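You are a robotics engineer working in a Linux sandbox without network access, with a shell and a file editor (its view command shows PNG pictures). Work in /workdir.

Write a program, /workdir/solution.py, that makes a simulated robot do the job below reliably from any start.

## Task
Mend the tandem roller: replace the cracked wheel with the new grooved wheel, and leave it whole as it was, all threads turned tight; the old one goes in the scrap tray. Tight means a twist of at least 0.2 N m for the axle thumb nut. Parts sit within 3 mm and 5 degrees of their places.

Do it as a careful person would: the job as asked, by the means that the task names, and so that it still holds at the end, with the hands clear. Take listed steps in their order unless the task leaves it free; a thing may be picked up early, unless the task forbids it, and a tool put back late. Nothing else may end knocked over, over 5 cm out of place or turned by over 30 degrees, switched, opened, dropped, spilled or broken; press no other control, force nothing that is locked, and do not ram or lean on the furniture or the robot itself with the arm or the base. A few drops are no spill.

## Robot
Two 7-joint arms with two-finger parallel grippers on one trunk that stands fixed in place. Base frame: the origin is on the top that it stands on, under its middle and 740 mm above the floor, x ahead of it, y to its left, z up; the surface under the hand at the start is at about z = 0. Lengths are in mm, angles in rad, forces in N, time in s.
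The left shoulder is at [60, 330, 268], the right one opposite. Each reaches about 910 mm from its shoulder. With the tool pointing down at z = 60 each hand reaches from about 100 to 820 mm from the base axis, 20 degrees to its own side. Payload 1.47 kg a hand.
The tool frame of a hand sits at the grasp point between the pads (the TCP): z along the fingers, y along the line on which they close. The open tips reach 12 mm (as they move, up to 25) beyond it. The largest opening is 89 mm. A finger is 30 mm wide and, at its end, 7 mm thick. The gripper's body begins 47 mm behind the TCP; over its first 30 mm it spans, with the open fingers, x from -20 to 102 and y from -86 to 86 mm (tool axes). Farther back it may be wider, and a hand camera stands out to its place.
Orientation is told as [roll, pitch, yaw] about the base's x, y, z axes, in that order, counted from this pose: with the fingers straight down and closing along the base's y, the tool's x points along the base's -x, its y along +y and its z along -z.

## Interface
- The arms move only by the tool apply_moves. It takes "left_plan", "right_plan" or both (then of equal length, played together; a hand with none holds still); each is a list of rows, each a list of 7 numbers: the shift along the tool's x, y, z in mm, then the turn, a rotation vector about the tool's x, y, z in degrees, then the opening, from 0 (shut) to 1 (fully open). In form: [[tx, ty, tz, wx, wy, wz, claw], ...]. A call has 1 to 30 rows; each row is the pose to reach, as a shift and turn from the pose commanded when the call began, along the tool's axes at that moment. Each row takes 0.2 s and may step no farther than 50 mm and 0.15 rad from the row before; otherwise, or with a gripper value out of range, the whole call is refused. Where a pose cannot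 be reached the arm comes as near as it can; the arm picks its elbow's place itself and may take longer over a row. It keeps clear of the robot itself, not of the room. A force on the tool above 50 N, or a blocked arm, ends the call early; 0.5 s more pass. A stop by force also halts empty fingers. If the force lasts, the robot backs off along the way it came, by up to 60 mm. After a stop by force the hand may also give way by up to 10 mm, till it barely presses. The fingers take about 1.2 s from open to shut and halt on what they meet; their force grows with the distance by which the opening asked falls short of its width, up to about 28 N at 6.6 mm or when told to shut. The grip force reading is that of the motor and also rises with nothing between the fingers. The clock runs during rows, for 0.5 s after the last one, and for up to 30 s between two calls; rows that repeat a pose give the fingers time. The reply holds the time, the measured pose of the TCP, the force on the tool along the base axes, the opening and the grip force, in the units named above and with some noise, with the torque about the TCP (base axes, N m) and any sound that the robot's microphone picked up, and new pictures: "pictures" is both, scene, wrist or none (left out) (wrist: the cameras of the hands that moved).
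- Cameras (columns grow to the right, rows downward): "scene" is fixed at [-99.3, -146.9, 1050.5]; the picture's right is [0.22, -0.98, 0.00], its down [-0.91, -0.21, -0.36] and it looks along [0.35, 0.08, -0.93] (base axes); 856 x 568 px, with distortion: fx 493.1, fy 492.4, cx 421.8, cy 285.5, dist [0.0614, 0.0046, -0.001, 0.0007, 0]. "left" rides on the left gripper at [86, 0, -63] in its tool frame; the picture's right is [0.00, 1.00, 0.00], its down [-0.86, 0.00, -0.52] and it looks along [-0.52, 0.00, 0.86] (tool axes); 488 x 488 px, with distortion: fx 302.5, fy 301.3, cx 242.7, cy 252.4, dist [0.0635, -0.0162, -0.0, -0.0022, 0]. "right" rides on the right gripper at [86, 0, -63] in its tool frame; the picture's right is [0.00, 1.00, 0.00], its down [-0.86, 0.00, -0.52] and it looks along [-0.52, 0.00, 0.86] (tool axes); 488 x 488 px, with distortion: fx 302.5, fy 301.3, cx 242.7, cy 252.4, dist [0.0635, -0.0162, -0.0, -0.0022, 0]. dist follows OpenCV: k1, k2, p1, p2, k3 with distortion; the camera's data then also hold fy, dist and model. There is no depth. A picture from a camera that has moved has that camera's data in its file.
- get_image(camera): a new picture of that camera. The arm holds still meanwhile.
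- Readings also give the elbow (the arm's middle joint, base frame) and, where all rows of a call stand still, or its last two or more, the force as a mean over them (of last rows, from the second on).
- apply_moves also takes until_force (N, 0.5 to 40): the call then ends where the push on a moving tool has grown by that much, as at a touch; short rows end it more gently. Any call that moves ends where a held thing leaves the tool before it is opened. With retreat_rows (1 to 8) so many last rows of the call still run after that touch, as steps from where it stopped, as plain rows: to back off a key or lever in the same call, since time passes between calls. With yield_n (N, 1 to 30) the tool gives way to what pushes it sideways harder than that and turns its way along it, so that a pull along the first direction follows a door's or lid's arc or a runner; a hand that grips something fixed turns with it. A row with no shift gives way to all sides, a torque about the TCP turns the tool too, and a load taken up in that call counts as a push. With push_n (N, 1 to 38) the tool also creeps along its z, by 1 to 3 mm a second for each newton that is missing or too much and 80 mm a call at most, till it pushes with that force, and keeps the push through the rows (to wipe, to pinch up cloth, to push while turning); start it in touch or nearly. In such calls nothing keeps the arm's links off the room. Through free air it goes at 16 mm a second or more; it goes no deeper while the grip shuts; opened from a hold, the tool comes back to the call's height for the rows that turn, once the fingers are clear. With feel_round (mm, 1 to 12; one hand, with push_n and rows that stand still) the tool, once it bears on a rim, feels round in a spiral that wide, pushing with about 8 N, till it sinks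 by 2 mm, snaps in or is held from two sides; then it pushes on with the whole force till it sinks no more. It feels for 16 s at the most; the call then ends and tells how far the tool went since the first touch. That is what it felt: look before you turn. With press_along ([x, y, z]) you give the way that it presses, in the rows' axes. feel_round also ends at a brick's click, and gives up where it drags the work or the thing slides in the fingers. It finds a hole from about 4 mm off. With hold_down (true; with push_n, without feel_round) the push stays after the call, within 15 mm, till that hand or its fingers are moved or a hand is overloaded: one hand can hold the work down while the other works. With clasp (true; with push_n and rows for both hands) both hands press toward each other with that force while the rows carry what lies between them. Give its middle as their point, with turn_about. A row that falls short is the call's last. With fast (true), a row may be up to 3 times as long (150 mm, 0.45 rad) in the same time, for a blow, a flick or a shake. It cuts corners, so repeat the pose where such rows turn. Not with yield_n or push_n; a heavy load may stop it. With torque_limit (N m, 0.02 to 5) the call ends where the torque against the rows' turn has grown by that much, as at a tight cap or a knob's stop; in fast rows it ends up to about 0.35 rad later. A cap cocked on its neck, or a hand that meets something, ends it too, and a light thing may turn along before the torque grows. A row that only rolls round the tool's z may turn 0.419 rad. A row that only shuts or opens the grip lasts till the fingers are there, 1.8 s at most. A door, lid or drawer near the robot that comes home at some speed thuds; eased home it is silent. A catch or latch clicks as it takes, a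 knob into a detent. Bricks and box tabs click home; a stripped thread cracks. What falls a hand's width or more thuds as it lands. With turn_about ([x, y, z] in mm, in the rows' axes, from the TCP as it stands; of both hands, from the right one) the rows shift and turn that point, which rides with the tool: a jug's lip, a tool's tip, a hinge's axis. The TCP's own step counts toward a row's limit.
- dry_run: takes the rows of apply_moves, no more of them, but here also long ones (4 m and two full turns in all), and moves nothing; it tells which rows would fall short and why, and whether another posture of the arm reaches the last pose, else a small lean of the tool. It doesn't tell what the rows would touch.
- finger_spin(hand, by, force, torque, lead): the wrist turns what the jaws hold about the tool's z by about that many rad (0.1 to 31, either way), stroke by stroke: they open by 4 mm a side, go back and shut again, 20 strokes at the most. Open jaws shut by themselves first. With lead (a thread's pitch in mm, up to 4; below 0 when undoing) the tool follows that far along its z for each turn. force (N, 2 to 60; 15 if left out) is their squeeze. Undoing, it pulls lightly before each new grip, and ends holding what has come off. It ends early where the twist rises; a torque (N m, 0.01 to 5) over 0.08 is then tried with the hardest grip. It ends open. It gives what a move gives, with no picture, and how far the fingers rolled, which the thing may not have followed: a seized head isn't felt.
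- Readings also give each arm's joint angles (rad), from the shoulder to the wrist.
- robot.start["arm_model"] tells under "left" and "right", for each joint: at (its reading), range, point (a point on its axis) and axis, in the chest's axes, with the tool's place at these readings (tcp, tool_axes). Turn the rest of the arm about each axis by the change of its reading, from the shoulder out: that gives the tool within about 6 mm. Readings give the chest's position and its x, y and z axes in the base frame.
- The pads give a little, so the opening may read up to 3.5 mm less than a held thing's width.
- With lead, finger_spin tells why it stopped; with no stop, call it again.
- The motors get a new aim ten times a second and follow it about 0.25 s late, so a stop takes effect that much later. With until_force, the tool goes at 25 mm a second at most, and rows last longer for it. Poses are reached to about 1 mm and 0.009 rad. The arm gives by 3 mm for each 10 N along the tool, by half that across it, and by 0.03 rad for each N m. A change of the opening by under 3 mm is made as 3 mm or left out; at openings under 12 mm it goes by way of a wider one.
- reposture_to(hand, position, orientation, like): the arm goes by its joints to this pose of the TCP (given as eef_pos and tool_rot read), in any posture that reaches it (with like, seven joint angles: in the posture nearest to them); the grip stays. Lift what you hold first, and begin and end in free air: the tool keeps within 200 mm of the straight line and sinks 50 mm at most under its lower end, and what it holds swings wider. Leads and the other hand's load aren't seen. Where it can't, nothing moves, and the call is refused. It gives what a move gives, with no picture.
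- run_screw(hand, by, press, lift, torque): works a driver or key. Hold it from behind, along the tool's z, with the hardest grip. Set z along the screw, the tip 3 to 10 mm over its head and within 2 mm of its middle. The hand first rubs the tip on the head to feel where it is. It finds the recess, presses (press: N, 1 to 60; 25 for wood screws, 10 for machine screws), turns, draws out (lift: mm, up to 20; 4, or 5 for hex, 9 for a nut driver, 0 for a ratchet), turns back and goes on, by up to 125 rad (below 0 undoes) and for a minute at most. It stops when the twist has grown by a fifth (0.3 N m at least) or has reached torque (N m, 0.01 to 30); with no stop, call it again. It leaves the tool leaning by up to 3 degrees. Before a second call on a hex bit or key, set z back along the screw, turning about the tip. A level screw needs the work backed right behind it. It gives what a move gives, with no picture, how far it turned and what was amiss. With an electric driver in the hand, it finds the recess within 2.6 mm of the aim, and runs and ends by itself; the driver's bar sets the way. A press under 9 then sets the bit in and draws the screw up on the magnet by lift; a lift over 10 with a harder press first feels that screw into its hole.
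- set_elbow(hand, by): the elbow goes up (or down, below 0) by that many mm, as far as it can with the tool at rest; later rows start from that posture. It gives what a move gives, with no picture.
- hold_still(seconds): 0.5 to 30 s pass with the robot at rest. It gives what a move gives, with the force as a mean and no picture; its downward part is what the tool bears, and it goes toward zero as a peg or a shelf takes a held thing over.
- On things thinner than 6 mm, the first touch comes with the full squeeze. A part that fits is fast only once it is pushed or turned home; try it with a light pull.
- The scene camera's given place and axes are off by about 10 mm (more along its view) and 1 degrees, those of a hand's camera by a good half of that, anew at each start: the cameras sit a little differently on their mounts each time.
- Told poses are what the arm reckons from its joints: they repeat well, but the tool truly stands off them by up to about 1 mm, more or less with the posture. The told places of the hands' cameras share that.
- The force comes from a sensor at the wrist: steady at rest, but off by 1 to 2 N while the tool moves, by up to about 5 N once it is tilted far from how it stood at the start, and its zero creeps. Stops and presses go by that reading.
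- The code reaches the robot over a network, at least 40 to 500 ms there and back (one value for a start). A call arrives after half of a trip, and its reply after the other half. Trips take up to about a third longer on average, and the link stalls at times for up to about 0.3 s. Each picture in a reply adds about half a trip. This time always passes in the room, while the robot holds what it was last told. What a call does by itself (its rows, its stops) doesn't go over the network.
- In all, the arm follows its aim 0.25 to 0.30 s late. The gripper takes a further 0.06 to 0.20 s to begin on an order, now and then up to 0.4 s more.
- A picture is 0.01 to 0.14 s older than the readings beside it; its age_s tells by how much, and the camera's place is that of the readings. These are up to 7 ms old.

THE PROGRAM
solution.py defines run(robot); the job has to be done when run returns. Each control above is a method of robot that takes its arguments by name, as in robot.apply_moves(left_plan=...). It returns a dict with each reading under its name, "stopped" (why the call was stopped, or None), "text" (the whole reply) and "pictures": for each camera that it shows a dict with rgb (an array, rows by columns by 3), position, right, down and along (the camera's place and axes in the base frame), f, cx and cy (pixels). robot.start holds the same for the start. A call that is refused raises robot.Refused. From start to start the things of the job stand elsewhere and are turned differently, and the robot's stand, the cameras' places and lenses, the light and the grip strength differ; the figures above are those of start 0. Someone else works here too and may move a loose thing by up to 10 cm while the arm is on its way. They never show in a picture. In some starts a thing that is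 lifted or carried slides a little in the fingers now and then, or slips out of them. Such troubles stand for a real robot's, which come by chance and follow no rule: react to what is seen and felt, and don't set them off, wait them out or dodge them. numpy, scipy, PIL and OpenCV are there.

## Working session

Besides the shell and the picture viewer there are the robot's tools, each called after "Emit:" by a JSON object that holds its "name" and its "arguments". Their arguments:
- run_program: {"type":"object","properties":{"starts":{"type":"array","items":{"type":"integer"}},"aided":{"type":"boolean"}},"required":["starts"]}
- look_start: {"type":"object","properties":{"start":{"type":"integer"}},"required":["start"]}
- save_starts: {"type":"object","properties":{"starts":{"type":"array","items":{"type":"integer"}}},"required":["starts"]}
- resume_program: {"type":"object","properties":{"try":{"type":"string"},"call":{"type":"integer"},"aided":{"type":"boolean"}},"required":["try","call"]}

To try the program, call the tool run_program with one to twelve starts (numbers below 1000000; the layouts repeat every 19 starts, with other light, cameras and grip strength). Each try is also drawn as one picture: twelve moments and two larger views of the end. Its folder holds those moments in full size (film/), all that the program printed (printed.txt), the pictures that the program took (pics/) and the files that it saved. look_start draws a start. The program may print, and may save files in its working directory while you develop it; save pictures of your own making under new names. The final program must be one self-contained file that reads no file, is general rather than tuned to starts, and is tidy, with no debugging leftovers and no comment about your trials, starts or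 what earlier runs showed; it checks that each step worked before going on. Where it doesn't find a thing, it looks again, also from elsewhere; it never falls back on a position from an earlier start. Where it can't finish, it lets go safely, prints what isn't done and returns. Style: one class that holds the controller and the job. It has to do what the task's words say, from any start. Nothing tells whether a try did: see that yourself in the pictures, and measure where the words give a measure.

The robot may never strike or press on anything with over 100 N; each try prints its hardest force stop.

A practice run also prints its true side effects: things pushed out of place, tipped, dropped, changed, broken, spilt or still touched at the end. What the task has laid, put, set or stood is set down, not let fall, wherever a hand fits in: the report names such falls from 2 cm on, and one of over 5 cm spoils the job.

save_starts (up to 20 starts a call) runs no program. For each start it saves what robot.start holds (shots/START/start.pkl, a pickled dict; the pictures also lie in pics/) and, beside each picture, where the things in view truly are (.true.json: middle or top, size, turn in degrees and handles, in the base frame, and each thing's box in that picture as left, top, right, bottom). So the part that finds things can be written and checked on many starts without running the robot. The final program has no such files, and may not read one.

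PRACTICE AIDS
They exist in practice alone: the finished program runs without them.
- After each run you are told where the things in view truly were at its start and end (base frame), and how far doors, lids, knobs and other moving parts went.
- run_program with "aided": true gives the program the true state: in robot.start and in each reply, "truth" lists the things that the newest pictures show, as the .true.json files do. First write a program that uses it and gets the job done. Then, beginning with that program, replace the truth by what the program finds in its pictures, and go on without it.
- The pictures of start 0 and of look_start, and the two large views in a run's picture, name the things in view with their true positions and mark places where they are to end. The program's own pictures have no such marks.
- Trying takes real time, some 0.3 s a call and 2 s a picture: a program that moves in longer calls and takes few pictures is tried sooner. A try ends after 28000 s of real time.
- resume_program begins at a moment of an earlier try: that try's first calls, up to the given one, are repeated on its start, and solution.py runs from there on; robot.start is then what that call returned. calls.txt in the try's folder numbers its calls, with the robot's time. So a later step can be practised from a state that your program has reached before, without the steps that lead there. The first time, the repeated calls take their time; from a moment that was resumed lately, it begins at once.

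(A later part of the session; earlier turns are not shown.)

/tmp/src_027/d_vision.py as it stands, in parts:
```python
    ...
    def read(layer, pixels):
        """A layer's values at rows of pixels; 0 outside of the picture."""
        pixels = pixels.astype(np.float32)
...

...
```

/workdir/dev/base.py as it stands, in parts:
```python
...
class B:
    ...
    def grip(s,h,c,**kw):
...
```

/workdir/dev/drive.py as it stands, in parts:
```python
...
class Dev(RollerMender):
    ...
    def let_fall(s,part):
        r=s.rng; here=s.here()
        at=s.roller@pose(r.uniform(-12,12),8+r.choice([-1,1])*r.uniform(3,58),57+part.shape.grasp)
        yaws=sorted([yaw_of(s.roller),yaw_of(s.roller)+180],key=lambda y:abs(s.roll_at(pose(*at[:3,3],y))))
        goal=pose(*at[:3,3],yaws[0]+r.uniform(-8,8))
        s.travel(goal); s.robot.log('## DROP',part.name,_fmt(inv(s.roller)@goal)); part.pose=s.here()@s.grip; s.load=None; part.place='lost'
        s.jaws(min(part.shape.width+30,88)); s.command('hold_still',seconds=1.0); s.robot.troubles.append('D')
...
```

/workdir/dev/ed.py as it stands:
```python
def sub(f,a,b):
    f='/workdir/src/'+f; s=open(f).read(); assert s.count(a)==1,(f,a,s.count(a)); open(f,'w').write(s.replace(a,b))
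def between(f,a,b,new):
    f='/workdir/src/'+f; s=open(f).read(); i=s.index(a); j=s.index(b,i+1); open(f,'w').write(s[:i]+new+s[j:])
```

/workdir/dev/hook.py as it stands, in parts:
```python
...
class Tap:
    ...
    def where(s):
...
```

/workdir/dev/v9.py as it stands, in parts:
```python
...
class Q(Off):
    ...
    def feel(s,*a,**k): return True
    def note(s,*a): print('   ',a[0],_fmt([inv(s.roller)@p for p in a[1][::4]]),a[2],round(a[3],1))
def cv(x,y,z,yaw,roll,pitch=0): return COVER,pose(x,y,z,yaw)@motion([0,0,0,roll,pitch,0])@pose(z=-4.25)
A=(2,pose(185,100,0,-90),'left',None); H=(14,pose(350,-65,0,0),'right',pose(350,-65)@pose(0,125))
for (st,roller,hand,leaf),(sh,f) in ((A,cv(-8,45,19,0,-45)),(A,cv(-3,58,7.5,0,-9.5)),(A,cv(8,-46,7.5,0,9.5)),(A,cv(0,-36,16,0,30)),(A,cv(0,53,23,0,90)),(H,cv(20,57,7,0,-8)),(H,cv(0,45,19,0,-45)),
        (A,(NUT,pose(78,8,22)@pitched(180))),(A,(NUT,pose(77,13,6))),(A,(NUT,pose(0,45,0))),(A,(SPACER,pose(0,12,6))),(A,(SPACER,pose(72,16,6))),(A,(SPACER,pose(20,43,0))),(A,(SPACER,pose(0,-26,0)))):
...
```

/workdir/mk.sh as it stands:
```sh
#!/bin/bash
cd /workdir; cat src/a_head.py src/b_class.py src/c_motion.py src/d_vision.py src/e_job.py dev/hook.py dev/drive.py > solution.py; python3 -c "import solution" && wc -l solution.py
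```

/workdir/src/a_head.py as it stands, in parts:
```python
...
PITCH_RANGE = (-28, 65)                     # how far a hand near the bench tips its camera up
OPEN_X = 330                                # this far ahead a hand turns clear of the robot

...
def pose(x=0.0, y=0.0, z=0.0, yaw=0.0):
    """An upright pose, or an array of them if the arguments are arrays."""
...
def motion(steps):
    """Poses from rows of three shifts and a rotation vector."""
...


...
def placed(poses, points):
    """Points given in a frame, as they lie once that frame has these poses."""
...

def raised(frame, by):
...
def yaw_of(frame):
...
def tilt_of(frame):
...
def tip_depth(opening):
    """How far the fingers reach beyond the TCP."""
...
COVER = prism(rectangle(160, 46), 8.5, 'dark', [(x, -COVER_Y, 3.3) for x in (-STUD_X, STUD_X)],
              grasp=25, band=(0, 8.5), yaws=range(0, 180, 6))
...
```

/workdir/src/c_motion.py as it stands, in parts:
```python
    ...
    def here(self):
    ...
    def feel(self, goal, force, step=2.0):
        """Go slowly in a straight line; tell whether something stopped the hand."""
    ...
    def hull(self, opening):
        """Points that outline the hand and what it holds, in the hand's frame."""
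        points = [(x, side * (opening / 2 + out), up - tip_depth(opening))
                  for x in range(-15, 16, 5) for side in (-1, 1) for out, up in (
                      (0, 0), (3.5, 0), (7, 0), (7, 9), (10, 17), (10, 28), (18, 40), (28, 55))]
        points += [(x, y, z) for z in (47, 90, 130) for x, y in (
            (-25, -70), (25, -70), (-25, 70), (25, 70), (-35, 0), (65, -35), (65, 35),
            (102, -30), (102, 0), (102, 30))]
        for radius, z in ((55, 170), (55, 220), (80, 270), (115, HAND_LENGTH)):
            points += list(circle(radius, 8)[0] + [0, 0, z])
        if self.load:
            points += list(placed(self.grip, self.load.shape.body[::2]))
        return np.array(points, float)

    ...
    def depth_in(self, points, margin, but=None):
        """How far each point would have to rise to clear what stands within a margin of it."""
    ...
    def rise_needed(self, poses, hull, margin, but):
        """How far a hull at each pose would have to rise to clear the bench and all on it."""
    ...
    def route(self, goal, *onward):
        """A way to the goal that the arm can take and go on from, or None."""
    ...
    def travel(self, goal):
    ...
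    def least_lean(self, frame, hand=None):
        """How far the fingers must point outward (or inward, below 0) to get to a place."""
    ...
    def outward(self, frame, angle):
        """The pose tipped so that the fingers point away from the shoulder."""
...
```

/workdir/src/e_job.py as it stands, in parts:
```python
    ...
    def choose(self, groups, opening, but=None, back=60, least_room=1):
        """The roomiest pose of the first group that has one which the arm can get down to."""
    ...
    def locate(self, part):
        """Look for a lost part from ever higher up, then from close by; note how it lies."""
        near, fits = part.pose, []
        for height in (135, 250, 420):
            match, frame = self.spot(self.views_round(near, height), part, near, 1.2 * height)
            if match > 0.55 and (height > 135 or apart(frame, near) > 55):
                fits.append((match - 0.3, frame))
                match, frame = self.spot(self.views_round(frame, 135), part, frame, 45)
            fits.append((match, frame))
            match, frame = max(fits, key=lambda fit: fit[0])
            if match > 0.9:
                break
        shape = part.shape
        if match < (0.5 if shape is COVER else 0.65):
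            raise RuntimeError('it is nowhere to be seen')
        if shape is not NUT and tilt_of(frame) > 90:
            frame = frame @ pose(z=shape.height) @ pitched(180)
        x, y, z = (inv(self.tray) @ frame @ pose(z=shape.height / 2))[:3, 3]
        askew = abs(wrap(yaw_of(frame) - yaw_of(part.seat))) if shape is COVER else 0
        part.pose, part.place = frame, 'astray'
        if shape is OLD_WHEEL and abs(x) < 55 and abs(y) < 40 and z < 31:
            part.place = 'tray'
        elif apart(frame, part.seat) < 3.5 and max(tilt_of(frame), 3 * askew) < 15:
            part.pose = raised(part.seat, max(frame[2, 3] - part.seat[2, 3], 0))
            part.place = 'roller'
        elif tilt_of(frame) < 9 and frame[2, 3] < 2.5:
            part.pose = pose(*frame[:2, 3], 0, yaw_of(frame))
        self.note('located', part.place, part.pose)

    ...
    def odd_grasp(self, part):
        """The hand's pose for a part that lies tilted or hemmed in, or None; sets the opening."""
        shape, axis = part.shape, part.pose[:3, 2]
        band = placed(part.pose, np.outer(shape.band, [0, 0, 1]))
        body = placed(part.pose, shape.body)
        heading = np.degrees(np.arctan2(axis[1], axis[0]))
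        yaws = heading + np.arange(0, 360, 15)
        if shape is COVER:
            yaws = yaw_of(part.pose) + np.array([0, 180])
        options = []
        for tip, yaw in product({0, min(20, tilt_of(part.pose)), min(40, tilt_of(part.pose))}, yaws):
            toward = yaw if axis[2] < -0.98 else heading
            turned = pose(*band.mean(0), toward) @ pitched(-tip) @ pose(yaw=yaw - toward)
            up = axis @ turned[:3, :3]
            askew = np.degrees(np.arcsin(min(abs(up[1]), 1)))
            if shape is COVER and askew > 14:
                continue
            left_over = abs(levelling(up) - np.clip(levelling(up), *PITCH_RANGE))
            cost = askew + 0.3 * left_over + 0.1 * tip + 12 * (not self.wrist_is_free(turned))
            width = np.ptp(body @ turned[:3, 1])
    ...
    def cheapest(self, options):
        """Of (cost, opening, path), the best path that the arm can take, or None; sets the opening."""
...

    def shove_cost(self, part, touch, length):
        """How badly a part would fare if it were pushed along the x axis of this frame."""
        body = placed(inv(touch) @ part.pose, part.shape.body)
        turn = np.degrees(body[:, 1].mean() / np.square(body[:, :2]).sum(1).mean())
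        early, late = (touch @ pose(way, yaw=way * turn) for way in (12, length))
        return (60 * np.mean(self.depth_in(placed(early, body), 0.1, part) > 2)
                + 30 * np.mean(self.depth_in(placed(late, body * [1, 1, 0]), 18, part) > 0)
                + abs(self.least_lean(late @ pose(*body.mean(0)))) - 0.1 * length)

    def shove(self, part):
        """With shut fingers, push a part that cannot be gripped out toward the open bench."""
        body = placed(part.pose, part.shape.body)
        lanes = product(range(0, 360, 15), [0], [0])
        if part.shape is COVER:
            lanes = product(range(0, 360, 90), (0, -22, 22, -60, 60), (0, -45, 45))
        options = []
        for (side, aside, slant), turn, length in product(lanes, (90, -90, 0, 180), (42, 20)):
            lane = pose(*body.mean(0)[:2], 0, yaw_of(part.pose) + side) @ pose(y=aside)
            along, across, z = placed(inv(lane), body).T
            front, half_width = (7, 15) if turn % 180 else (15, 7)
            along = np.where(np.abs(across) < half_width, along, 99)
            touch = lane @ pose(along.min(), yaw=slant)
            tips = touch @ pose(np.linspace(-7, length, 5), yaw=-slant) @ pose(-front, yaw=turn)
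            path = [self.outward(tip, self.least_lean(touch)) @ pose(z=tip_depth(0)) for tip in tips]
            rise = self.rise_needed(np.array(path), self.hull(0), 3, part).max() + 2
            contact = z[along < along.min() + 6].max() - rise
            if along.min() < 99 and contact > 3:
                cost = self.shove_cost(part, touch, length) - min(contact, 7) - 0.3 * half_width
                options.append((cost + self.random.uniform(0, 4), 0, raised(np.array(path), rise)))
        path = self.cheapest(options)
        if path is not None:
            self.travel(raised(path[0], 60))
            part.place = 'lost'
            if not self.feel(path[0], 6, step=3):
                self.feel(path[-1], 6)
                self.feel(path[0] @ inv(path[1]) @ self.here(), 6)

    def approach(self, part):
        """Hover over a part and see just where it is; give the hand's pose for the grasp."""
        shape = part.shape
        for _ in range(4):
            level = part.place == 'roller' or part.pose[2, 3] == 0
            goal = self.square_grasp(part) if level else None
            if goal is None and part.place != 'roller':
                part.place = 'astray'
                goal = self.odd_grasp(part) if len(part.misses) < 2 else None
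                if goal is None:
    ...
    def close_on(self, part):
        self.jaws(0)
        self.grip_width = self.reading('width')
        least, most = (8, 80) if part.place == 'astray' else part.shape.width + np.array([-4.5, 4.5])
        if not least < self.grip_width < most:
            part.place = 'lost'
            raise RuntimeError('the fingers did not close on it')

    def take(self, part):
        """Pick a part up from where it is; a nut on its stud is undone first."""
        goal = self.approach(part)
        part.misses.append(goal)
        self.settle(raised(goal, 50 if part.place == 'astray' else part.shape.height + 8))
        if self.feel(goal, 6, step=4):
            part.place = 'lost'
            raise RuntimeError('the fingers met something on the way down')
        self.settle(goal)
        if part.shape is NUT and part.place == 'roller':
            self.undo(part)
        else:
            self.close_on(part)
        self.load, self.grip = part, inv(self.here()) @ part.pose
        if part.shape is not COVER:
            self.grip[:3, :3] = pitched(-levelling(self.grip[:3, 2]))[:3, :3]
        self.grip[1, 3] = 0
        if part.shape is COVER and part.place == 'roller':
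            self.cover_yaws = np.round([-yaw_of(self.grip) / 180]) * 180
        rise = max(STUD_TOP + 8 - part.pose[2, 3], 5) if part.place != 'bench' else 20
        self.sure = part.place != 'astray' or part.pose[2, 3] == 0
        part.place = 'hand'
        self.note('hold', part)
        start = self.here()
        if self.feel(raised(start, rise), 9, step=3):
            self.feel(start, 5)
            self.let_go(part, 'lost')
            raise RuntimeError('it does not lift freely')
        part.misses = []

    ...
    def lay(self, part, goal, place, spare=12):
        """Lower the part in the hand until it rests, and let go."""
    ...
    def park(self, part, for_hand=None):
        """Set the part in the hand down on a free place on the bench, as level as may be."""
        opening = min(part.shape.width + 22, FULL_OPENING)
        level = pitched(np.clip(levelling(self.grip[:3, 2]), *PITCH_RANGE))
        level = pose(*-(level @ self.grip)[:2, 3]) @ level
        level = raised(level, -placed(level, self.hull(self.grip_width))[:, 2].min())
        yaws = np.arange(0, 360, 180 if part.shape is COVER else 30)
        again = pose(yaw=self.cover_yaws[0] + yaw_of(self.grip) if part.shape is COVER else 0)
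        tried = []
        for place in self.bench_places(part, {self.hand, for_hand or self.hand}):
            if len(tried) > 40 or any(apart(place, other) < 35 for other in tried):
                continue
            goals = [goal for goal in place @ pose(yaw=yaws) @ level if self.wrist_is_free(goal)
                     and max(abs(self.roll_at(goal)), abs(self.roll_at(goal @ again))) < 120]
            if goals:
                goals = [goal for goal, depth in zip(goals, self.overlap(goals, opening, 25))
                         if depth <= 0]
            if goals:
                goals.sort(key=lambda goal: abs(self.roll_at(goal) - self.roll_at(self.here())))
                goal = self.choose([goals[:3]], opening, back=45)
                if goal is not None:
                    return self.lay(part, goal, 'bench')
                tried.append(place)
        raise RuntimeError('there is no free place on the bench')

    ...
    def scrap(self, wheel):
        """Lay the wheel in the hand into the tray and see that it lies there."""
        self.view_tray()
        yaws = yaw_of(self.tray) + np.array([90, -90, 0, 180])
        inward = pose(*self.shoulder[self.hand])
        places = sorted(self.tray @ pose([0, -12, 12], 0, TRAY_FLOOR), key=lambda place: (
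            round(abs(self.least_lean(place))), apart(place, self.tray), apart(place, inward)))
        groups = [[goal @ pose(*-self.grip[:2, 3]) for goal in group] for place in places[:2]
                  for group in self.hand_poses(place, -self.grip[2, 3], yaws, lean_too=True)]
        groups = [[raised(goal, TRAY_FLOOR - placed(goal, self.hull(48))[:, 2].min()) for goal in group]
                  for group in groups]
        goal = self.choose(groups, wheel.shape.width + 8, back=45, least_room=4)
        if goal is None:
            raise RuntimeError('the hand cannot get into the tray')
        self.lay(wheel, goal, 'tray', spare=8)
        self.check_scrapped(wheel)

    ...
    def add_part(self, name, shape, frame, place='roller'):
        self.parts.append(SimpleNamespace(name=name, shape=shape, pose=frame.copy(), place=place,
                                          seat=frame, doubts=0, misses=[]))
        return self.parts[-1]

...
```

View /workdir/v/a.png

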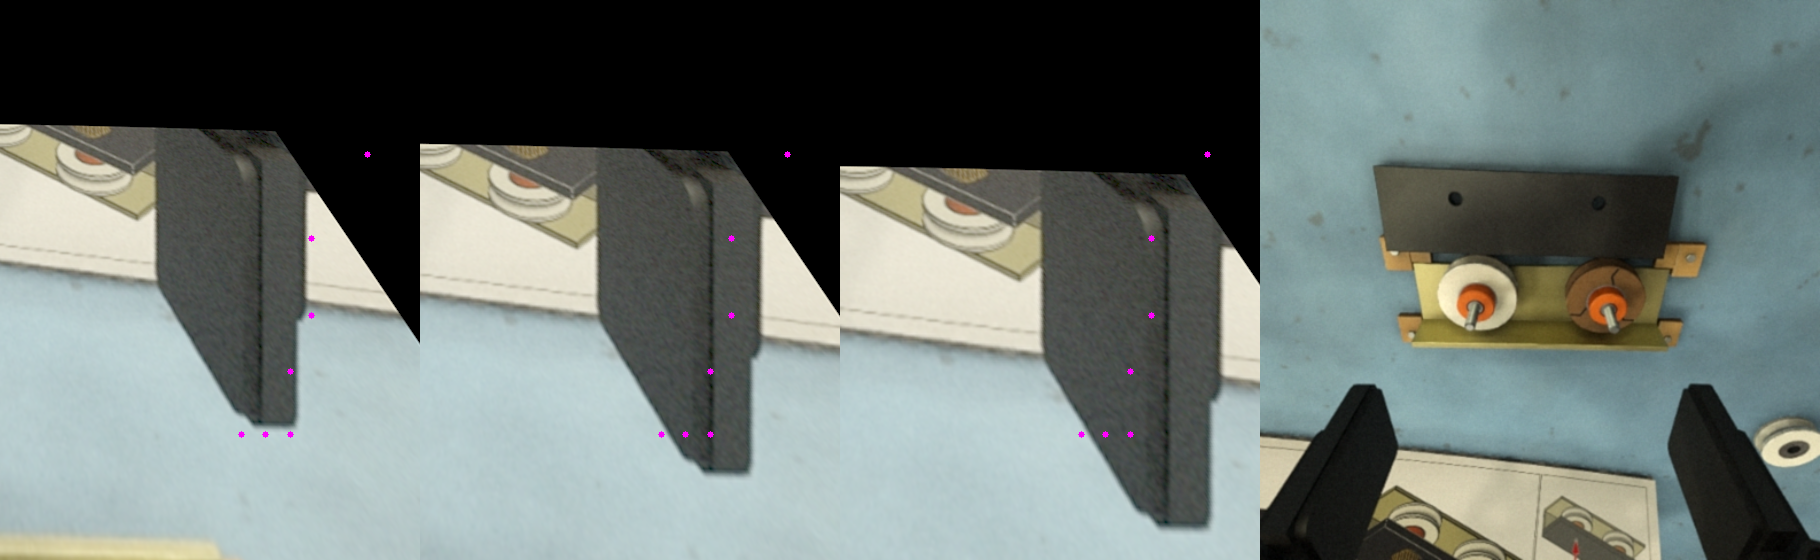

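```bash
cd /workdir; python3 - <<'E'
import sys; sys.path.insert(0,'dev')
from ed import *
sub('c_motion.py',"""        points = [(x, side * (opening / 2 + out), up - tip_depth(opening))
                  for x in range(-15, 16, 5) for side in (-1, 1) for out, up in (
                      (0, 0), (3.5, 0), (7, 0), (7, 9), (10, 17), (10, 28), (18, 40), (28, 55))]
""","""        points = [(x, side * (opening / 2 + out), up - tip_depth(opening))
                  for x, (out, up) in FINGER for side in (-1, 1)]
""")
sub('a_head.py',"""OPEN_X = 330 ""","""# Points on a finger: across it, then out from its pad and up from its tip
FINGER = [*product(range(-15, 16, 5), ((0, 0), (3.5, 0), (7, 0), (8, 9), (18, 40), (28, 55))),
          *product((-8, 0, 8), ((10, 7), (13, 7), (13, 17), (13, 28)))]
OPEN_X = 330 """)
between('e_job.py',"    def shove_cost(self","    def approach(self, part):",'''    def shove(self, part):
        """With shut fingers, push a part that cannot be gripped out toward the open bench."""
        body = placed(part.pose, part.shape.body)
        lanes = product(range(0, 360, 15), [0])
        if part.shape is COVER:
            lanes = product(range(0, 360, 90), (0, -22, 22, -60, 60, -72, 72))
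        options = []
        for (side, aside), turn, length in product(lanes, (90, -90, 0, 180), (45, 22)):
            lane = pose(*body.mean(0)[:2], 0, yaw_of(part.pose) + side) @ pose(y=aside)
            along, across, z = placed(inv(lane), body).T
            front, half_width = (11, 15) if turn % 180 else (15, 7)
            along = np.where(np.abs(across) < half_width, along, 99)
            top = z[along < along.min() + 6].max()
            tips = lane @ pose(along.min() - front + np.linspace(-6, length, 5), yaw=turn)
            path = np.array([self.outward(tip, self.least_lean(tips[0])) @ pose(z=tip_depth(0))
                             for tip in tips])
            rise = max(self.rise_needed(path, self.hull(0), 3, part).max() + 2, top - 10)
            if along.min() < 99 and top - rise > 3:
                way = lane[:3, 0]
                moved = body + np.multiply.outer((10, length / 2, length), way)[:, None]
                cost = (90 * np.mean(self.depth_in(moved, 0.1, part) > 3)
                        + 30 * np.mean(self.depth_in(moved[-1] * [1, 1, 0], 18, part) > 0)
                        + abs(self.least_lean(pose(*moved[-1].mean(0))))
                        + 6 * sum(way @ earlier > 0.9 for earlier in part.shoves)
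                        - min(top - rise, 7) - 0.2 * half_width - 0.1 * length)
                options.append((cost + self.random.uniform(0, 3), 0, raised(path, rise)))
        path = self.cheapest(options)
        if path is not None:
            shift = (path[-1] - path[0])[:3, 3]
            part.shoves.append(shift / norm(shift))
            self.travel(raised(path[0], 60))
            part.place = 'lost'
            if not self.feel(path[0], 6, step=3):
                self.feel(path[-1], 7)
                self.feel(pose(*-8 * part.shoves[-1]) @ self.here(), 7)

''')
sub('e_job.py',"""        shape, axis = part.shape, part.pose[:3, 2]
        band = placed(part.pose, np.outer(shape.band, [0, 0, 1]))
        body = placed(part.pose, shape.body)
        heading = np.degrees(np.arctan2(axis[1], axis[0]))
        yaws = heading + np.arange(0, 360, 15)
        if shape is COVER:
            yaws = yaw_of(part.pose) + np.array([0, 180])
        options = []
        for tip, yaw in product({0, min(20, tilt_of(part.pose)), min(40, tilt_of(part.pose))}, yaws):
""","""        shape, frame, band = part.shape, part.pose, part.shape.band
        body = placed(frame, shape.body)
        if shape is COVER and tilt_of(frame) > 50 and abs(frame[2, 1]) > 0.7:   # take it by its faces
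            frame = frame @ motion([0, 0, shape.height / 2, -90 * np.sign(frame[2, 1]), 0, 0])
            band = (7, shape.width / 2)
        axis, band = frame[:3, 2], placed(frame, np.outer(band, [0, 0, 1]))
        heading = np.degrees(np.arctan2(axis[1], axis[0]))
        yaws = yaw_of(frame) + np.array([0, 180]) if shape is COVER else heading + np.arange(0, 360, 15)
        options = []
        for tip, yaw in product({0, min(20, tilt_of(frame)), min(40, tilt_of(frame))}, yaws):
""")
sub('e_job.py',"least, most = (8, 80) if","least, most = (5, 80) if")
sub('e_job.py',"""        level = pose(*-(level @ self.grip)[:2, 3]) @ level
""","""        if abs(self.grip[1, 2]) > 0.7:          # held by its faces: lean it, and it settles flat
            level = motion([0, 0, 0, 35 * np.sign(self.grip[1, 2]), 0, 0])
        level = pose(*-(level @ self.grip)[:2, 3]) @ level
""")
sub('e_job.py',"elif tilt_of(frame) < 9 and frame[2, 3] < 2.5:","elif tilt_of(frame) < 9 and placed(frame, shape.body)[:, 2].max() < shape.height + 4.2:")
sub('e_job.py',"""        goal = self.choose(groups, wheel.shape.width + 8, back=45, least_room=4)""","""        goal = self.choose(groups, wheel.shape.width + 6, back=45, least_room=4)""")
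sub('e_job.py',"self.lay(wheel, goal, 'tray', spare=8)","self.lay(wheel, goal, 'tray', spare=6)")
sub('e_job.py',"""            raise RuntimeError('it does not lift freely')
        part.misses = []""","""            raise RuntimeError('it does not lift freely')
        part.misses, part.shoves = [], []""")
sub('e_job.py',"doubts=0, misses=[]))","doubts=0, misses=[], shoves=[]))")
E
./mk.sh; python3 dev/lint.py; python3 - <<'E'
import re
s=open('/workdir/dev/v9.py').read()
s=s.replace("(A,cv(0,53,23,0,90)),","(A,cv(0,53,23,0,90)),(A,cv(0,9,41,0,-56)),(A,cv(33,59,8,-1,-6,-2)),(A,cv(-60,61,8,14,-6)),(A,cv(-16,69,4.25,-7,0)),").replace("a[1][::4]","a[1][::4]")
open('/workdir/dev/v9.py','w').write(s)
E
python3 dev/v9.py
```

```text
1616 solution.py
unused methods []
unused globals []
dark <-8.0 42.0 16.0 y0.0 l45.0>
  grasp
    odd [<-5.0 56.4 41.0 y0.0 l40.0>] 60.56577992557541 13.2
  shove
    odd [<89.0 45.0 56.0 y-90.0 l0.0>, <38.0 45.0 56.0 y-90.0 l0.0>] 0 0.8
    odd [<-105.0 67.0 32.1 y90.0 l0.0>, <-54.0 67.0 32.1 y90.0 l0.0>] 0 1.0
  t 0.4
dark <-3.0 57.3 3.3 y0.0 l9.5>
  grasp
  shove
    odd [<94.0 80.0 27.0 y90.0 l0.0>, <43.0 80.0 27.0 y90.0 l0.0>] 0 -4.6
    odd [<-100.0 80.0 27.0 y90.0 l0.0>, <-49.0 80.0 27.0 y90.0 l0.0>] 0 -3.8
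  t 0.41
dark <8.0 -45.3 3.3 y0.0 l9.5>
  grasp
    odd [<-1.0 -48.9 28.9 y0.0 l9.5>] 51.00000000000003 48.5
  shove
    odd [<80.0 -1.6 36.0 y-90.0 l0.0>, <80.0 -52.6 36.0 y-90.0 l0.0>] 0 -9.3
    odd [<80.0 -1.6 36.0 y-90.0 l0.0>, <80.0 -52.6 36.0 y-90.0 l0.0>] 0 -2.7
  t 0.42
dark <0.0 -33.9 12.3 y0.0 l30.0>
  grasp
    odd [<3.0 -44.9 37.6 y-0.0 l30.0>] 60.00000000000004 18.1
  shove
    odd [<0.0 3.0 47.0 y-0.0 l0.0>, <0.0 -48.0 47.0 y-0.0 l0.0>] 0 -13.9
    odd [<-72.0 3.0 47.0 y-0.0 l0.0>, <-72.0 -48.0 47.0 y-0.0 l0.0>] 0 -7.6
  t 0.44
dark <0.0 57.2 23.0 y0.0 l90.0>
  grasp
    odd [<3.0 53.0 58.0 y0.0 l0.0>] 22.5 0.0
  shove
    odd [<-22.0 31.8 61.0 y180.0 l0.0>, <-22.0 82.8 61.0 y180.0 l0.0>] 0 -14.4
    odd [<60.0 31.8 61.0 y0.0 l0.0>, <60.0 82.8 61.0 y0.0 l0.0>] 0 -8.5
  t 0.46
dark <0.0 5.5 38.6 y0.0 l56.0>
  grasp
    odd [<3.0 -10.6 70.0 y-0.0 l34.0>] 22.500000000000057 15.4
  shove
    odd [<-97.0 9.0 75.5 y-90.0 l0.0>, <-46.0 9.0 75.5 y-90.0 l0.0>] 0 6.6
    odd [<97.0 9.0 75.5 y90.0 l0.0>, <46.0 9.0 75.5 y90.0 l0.0>] 0 7.3
  t 0.44
dark <33.1 58.6 3.8 y-1.0 l6.3>
  grasp
  shove
    odd [<104.2 13.6 33.0 y-91.0 l0.0>, <105.1 64.6 33.0 y-91.0 l0.0>] 0 -12.0
    odd [<-63.7 82.7 27.0 y89.0 l0.0>, <-12.7 81.8 27.0 y89.0 l0.0>] 0 -6.4
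  t 0.43
dark <-59.9 60.6 3.8 y14.0 l6.0>
  grasp
    odd [<-104.1 51.9 27.7 y-166.0 l6.0>] 53.00000000000006 28.2
  shove
    odd [<-108.4 7.4 33.0 y14.0 l0.1>, <-120.8 56.9 33.0 y14.0 l0.1>] 0 -14.0
    odd [<28.8 105.8 27.0 y104.0 l0.0>, <-20.7 93.5 27.0 y104.0 l0.0>] 0 -9.9
  t 0.46
dark <-16.0 69.0 0.0 y-7.0 l0.0>
  grasp
    odd [<-40.8 72.0 24.3 y173.0 l0.0>] 51.00000000000003 37.7
  shove
    odd [<83.0 79.0 27.0 y83.0 l0.0>, <32.3 85.2 27.0 y83.0 l0.0>] 0 -5.6
    odd [<83.0 79.0 27.0 y83.0 l0.0>, <32.3 85.2 27.0 y83.0 l0.0>] 0 -0.5
  t 0.42
dark <20.0 56.4 2.8 y0.0 l8.0>
  grasp
  shove
    odd [<-81.0 79.0 27.0 y180.0 l0.0>, <-30.0 79.0 27.0 y180.0 l0.0>] 0 -3.0
    odd [<-81.0 79.0 27.0 y0.0 l0.0>, <-30.0 79.0 27.0 y0.0 l0.0>] 0 2.8
  t 0.39
dark <0.0 42.0 16.0 y0.0 l45.0>
  grasp
  shove
    odd [<97.0 45.0 56.0 y90.0 l0.0>, <46.0 45.0 56.0 y90.0 l0.0>] 0 0.4
    odd [<-97.0 45.0 56.0 y90.0 l0.0>, <-46.0 45.0 56.0 y90.0 l0.0>] 0 1.5
  t 0.4
brass <78.0 8.0 22.0 y180.0 l0.0>
  grasp
  shove
    odd [<95.2 -21.9 36.0 y120.0 l0.0>, <81.2 2.4 36.0 y120.0 l0.0>] 0 36.0
    odd [<111.3 -0.9 33.0 y-15.0 l0.0>, <84.3 6.3 33.0 y-15.0 l0.0>] 0 39.7
  t 0.31
brass <77.0 13.0 6.0 y0.0 l0.0>
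  grasp
  shove
    odd [<77.0 -21.5 40.0 y-90.0 l0.0>, <77.0 6.5 40.0 y-90.0 l0.0>] 0 30.2
    odd [<77.0 -21.5 40.0 y90.0 l0.0>, <77.0 6.5 40.0 y90.0 l0.0>] 0 37.8
  t 0.3
brass <0.0 45.0 0.0 y0.0 l0.0>
  grasp
    odd [<0.0 54.0 31.0 y90.0 l0.0>] 41.0 1.8
  shove
    odd [<0.0 75.5 31.0 y180.0 l0.0>, <0.0 47.5 31.0 y180.0 l0.0>] 0 41.2
    odd [<0.0 75.5 31.0 y180.0 l0.0>, <0.0 47.5 31.0 y180.0 l0.0>] 0 47.1
  t 0.31
orange <0.0 12.0 6.0 y0.0 l0.0>
  grasp
  shove
  t 0.3
orange <72.0 16.0 6.0 y0.0 l0.0>
  grasp
  shove
  t 0.3
orange <20.0 43.0 0.0 y0.0 l0.0>
  grasp
    odd [<20.0 52.0 26.5 y90.0 l0.0>] 36.0 2.8
  shove
  t 0.29
orange <0.0 -26.0 0.0 y0.0 l0.0>
  grasp
    odd [<0.0 -35.0 26.5 y-90.0 l0.0>] 27.0 44.8
  shove
    odd [<-0.0 -54.0 27.0 y0.0 l0.0>, <-0.0 -26.0 27.0 y0.0 l0.0>] 0 48.6
    odd [<-0.0 -54.0 27.0 y0.0 l0.0>, <-0.0 -26.0 27.0 y0.0 l0.0>] 0 53.8
  t 0.3
```

```bash
cd /workdir; python3 - <<'E'
import sys; sys.path.insert(0,'dev')
from ed import *
between('e_job.py',"            top = z[along < along.min() + 6]","        path = self.cheapest(options)\n        if path is not None:",'''            top = z[along < along.min() + 8].max()
            tips = lane @ pose(along.min() - front + np.linspace(-6, length, 5), yaw=turn)
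            path = np.array([self.outward(tip, self.least_lean(tips[0])) @ pose(z=tip_depth(0))
                             for tip in tips])
            rise = max(self.rise_needed(path, self.hull(0), 3, part).max() + 2, top - 10)
            way = lane[:3, 0]
            moved = body + np.multiply.outer((10, length / 2, length), way)[:, None]
            blocked = np.mean(self.depth_in(moved, 0.1, part) > 3)
            hemmed_in = np.mean(self.depth_in(moved[-1] * [1, 1, 0], 18, part) > 0)
            if along.min() < 99 and top - rise > 3 and blocked < 0.15:
                cost = (90 * blocked + 30 * hemmed_in + abs(self.least_lean(pose(*moved[-1].mean(0))))
                        + 6 * sum(way @ earlier > 0.9 for earlier in part.shoves)
                        - min(top - rise, 7) - 0.2 * half_width - 0.1 * length)
                options.append((cost + self.random.uniform(0, 3), 0, raised(path, rise)))
''')
E
./mk.sh; python3 dev/v9.py | grep -v "^  t"
```

```text
1616 solution.py
dark <-8.0 42.0 16.0 y0.0 l45.0>
  grasp
    odd [<-5.0 56.4 41.0 y0.0 l40.0>] 60.56577992557541 13.2
  shove
    odd [<-68.0 8.7 56.0 y0.0 l0.0>, <-68.0 59.7 56.0 y0.0 l0.0>] 0 -12.9
    odd [<64.0 8.7 56.0 y0.0 l0.0>, <64.0 59.7 56.0 y0.0 l0.0>] 0 -6.7
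dark <-3.0 57.3 3.3 y0.0 l9.5>
  grasp
  shove
    odd [<94.0 80.0 27.0 y90.0 l0.0>, <43.0 80.0 27.0 y90.0 l0.0>] 0 -4.6
    odd [<-100.0 80.0 27.0 y90.0 l0.0>, <-49.0 80.0 27.0 y90.0 l0.0>] 0 -3.4
dark <8.0 -45.3 3.3 y0.0 l9.5>
  grasp
    odd [<-1.0 -48.9 28.9 y0.0 l9.5>] 51.00000000000003 48.5
  shove
    odd [<80.0 -1.6 36.0 y-90.0 l0.0>, <80.0 -52.6 36.0 y-90.0 l0.0>] 0 -8.9
    odd [<-87.0 -67.2 27.9 y90.0 l4.9>, <-36.0 -67.4 27.9 y90.0 l4.9>] 0 -2.6
dark <0.0 -33.9 12.3 y0.0 l30.0>
  grasp
    odd [<3.0 -44.9 37.6 y-0.0 l30.0>] 60.00000000000004 18.1
  shove
    odd [<0.0 3.0 47.0 y-0.0 l0.0>, <0.0 -48.0 47.0 y-0.0 l0.0>] 0 -13.9
    odd [<-72.0 3.0 47.0 y-0.0 l0.0>, <-72.0 -48.0 47.0 y-0.0 l0.0>] 0 -7.6
dark <0.0 57.2 23.0 y0.0 l90.0>
  grasp
    odd [<3.0 53.0 58.0 y0.0 l0.0>] 22.5 0.0
  shove
    odd [<-22.0 31.8 61.0 y180.0 l0.0>, <-22.0 82.8 61.0 y180.0 l0.0>] 0 -14.4
    odd [<22.0 31.8 61.0 y0.0 l0.0>, <22.0 82.8 61.0 y0.0 l0.0>] 0 -8.4
dark <0.0 5.5 38.6 y0.0 l56.0>
  grasp
    odd [<3.0 -10.6 70.0 y-0.0 l34.0>] 22.500000000000057 15.4
  shove
    odd [<-97.0 9.0 75.5 y-90.0 l0.0>, <-46.0 9.0 75.5 y-90.0 l0.0>] 0 6.6
    odd [<97.0 9.0 75.5 y90.0 l0.0>, <46.0 9.0 75.5 y90.0 l0.0>] 0 7.3
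dark <33.1 58.6 3.8 y-1.0 l6.3>
  grasp
  shove
    odd [<104.2 13.6 33.0 y-91.0 l0.0>, <105.1 64.6 33.0 y-91.0 l0.0>] 0 -12.0
    odd [<104.2 13.6 33.0 y-91.0 l0.0>, <105.1 64.6 33.0 y-91.0 l0.0>] 0 -5.7
dark <-59.9 60.6 3.8 y14.0 l6.0>
  grasp
    odd [<-104.1 51.9 27.7 y-166.0 l6.0>] 53.00000000000006 28.2
  shove
    odd [<-108.4 7.4 33.0 y14.0 l0.1>, <-120.8 56.9 33.0 y14.0 l0.1>] 0 -14.0
    odd [<28.8 105.8 27.0 y104.0 l0.0>, <-20.7 93.5 27.0 y104.0 l0.0>] 0 -9.9
dark <-16.0 69.0 0.0 y-7.0 l0.0>
  grasp
    odd [<-40.8 72.0 24.3 y173.0 l0.0>] 51.00000000000003 37.7
  shove
    odd [<83.0 79.0 27.0 y83.0 l0.0>, <32.3 85.2 27.0 y83.0 l0.0>] 0 -5.6
    odd [<83.0 79.0 27.0 y-97.0 l0.0>, <32.3 85.2 27.0 y-97.0 l0.0>] 0 1.2
dark <20.0 56.4 2.8 y0.0 l8.0>
  grasp
  shove
    odd [<-81.0 79.0 27.0 y180.0 l0.0>, <-30.0 79.0 27.0 y180.0 l0.0>] 0 -3.0
    odd [<-81.0 79.0 27.0 y0.0 l0.0>, <-30.0 79.0 27.0 y0.0 l0.0>] 0 1.8
dark <0.0 42.0 16.0 y0.0 l45.0>
  grasp
  shove
    odd [<0.0 8.7 56.0 y0.0 l0.0>, <0.0 59.7 56.0 y0.0 l0.0>] 0 -9.9
    odd [<0.0 8.7 56.0 y0.0 l0.0>, <0.0 59.7 56.0 y0.0 l0.0>] 0 -4.0
brass <78.0 8.0 22.0 y180.0 l0.0>
  grasp
  shove
    odd [<78.0 -26.5 40.0 y-90.0 l0.0>, <78.0 1.5 40.0 y-90.0 l0.0>] 0 25.3
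    odd [<78.0 -26.5 40.0 y-90.0 l0.0>, <78.0 1.5 40.0 y-90.0 l0.0>] 0 31.2
brass <77.0 13.0 6.0 y0.0 l0.0>
  grasp
  shove
    odd [<77.0 -21.5 40.0 y-90.0 l0.0>, <77.0 6.5 40.0 y-90.0 l0.0>] 0 30.2
    odd [<77.0 -21.5 40.0 y-90.0 l0.0>, <77.0 6.5 40.0 y-90.0 l0.0>] 0 35.4
brass <0.0 45.0 0.0 y0.0 l0.0>
  grasp
    odd [<0.0 54.0 31.0 y90.0 l0.0>] 41.0 1.8
  shove
orange <0.0 12.0 6.0 y0.0 l0.0>
  grasp
  shove
orange <72.0 16.0 6.0 y0.0 l0.0>
  grasp
  shove
orange <20.0 43.0 0.0 y0.0 l0.0>
  grasp
    odd [<20.0 52.0 26.5 y90.0 l0.0>] 36.0 2.8
  shove
orange <0.0 -26.0 0.0 y0.0 l0.0>
  grasp
    odd [<0.0 -35.0 26.5 y-90.0 l0.0>] 27.0 44.8
  shove
```

```bash
cd /workdir; python3 - <<'E'
import sys; sys.path.insert(0,'dev')
from ed import *
sub('e_job.py',"""        path = self.cheapest(options)
        if path is not None:
            shift""","""        path, part.place = self.cheapest(options), 'lost'
        if path is not None:
            shift""")
sub('e_job.py',"""            self.travel(raised(path[0], 60))
            part.place = 'lost'
""","""            self.travel(raised(path[0], 60))
""")
s=open('dev/drive.py').read()
s=s.replace("""        yaws=sorted([yaw_of(s.roller)""","""        small=r.random()<0.45
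        if small: at=s.roller@pose(r.uniform(-1,1),8+r.uniform(-6,4),57+part.shape.grasp)
        yaws=sorted([yaw_of(s.roller)""").replace("yaws[0]+r.uniform(-8,8))","yaws[0]+r.uniform(-8,8)*(0.1 if small else 1))\n        if small: goal=pose(*at[:3,3],yaw_of(s.roller)-yaw_of(s.grip))@pose(*-s.grip[:2,3])\n        if not s.route(goal): return")
open('dev/drive.py','w').write(s)
E
./mk.sh; python3 dev/lint.py
```

```text
1619 solution.py
unused methods []
unused globals []
```

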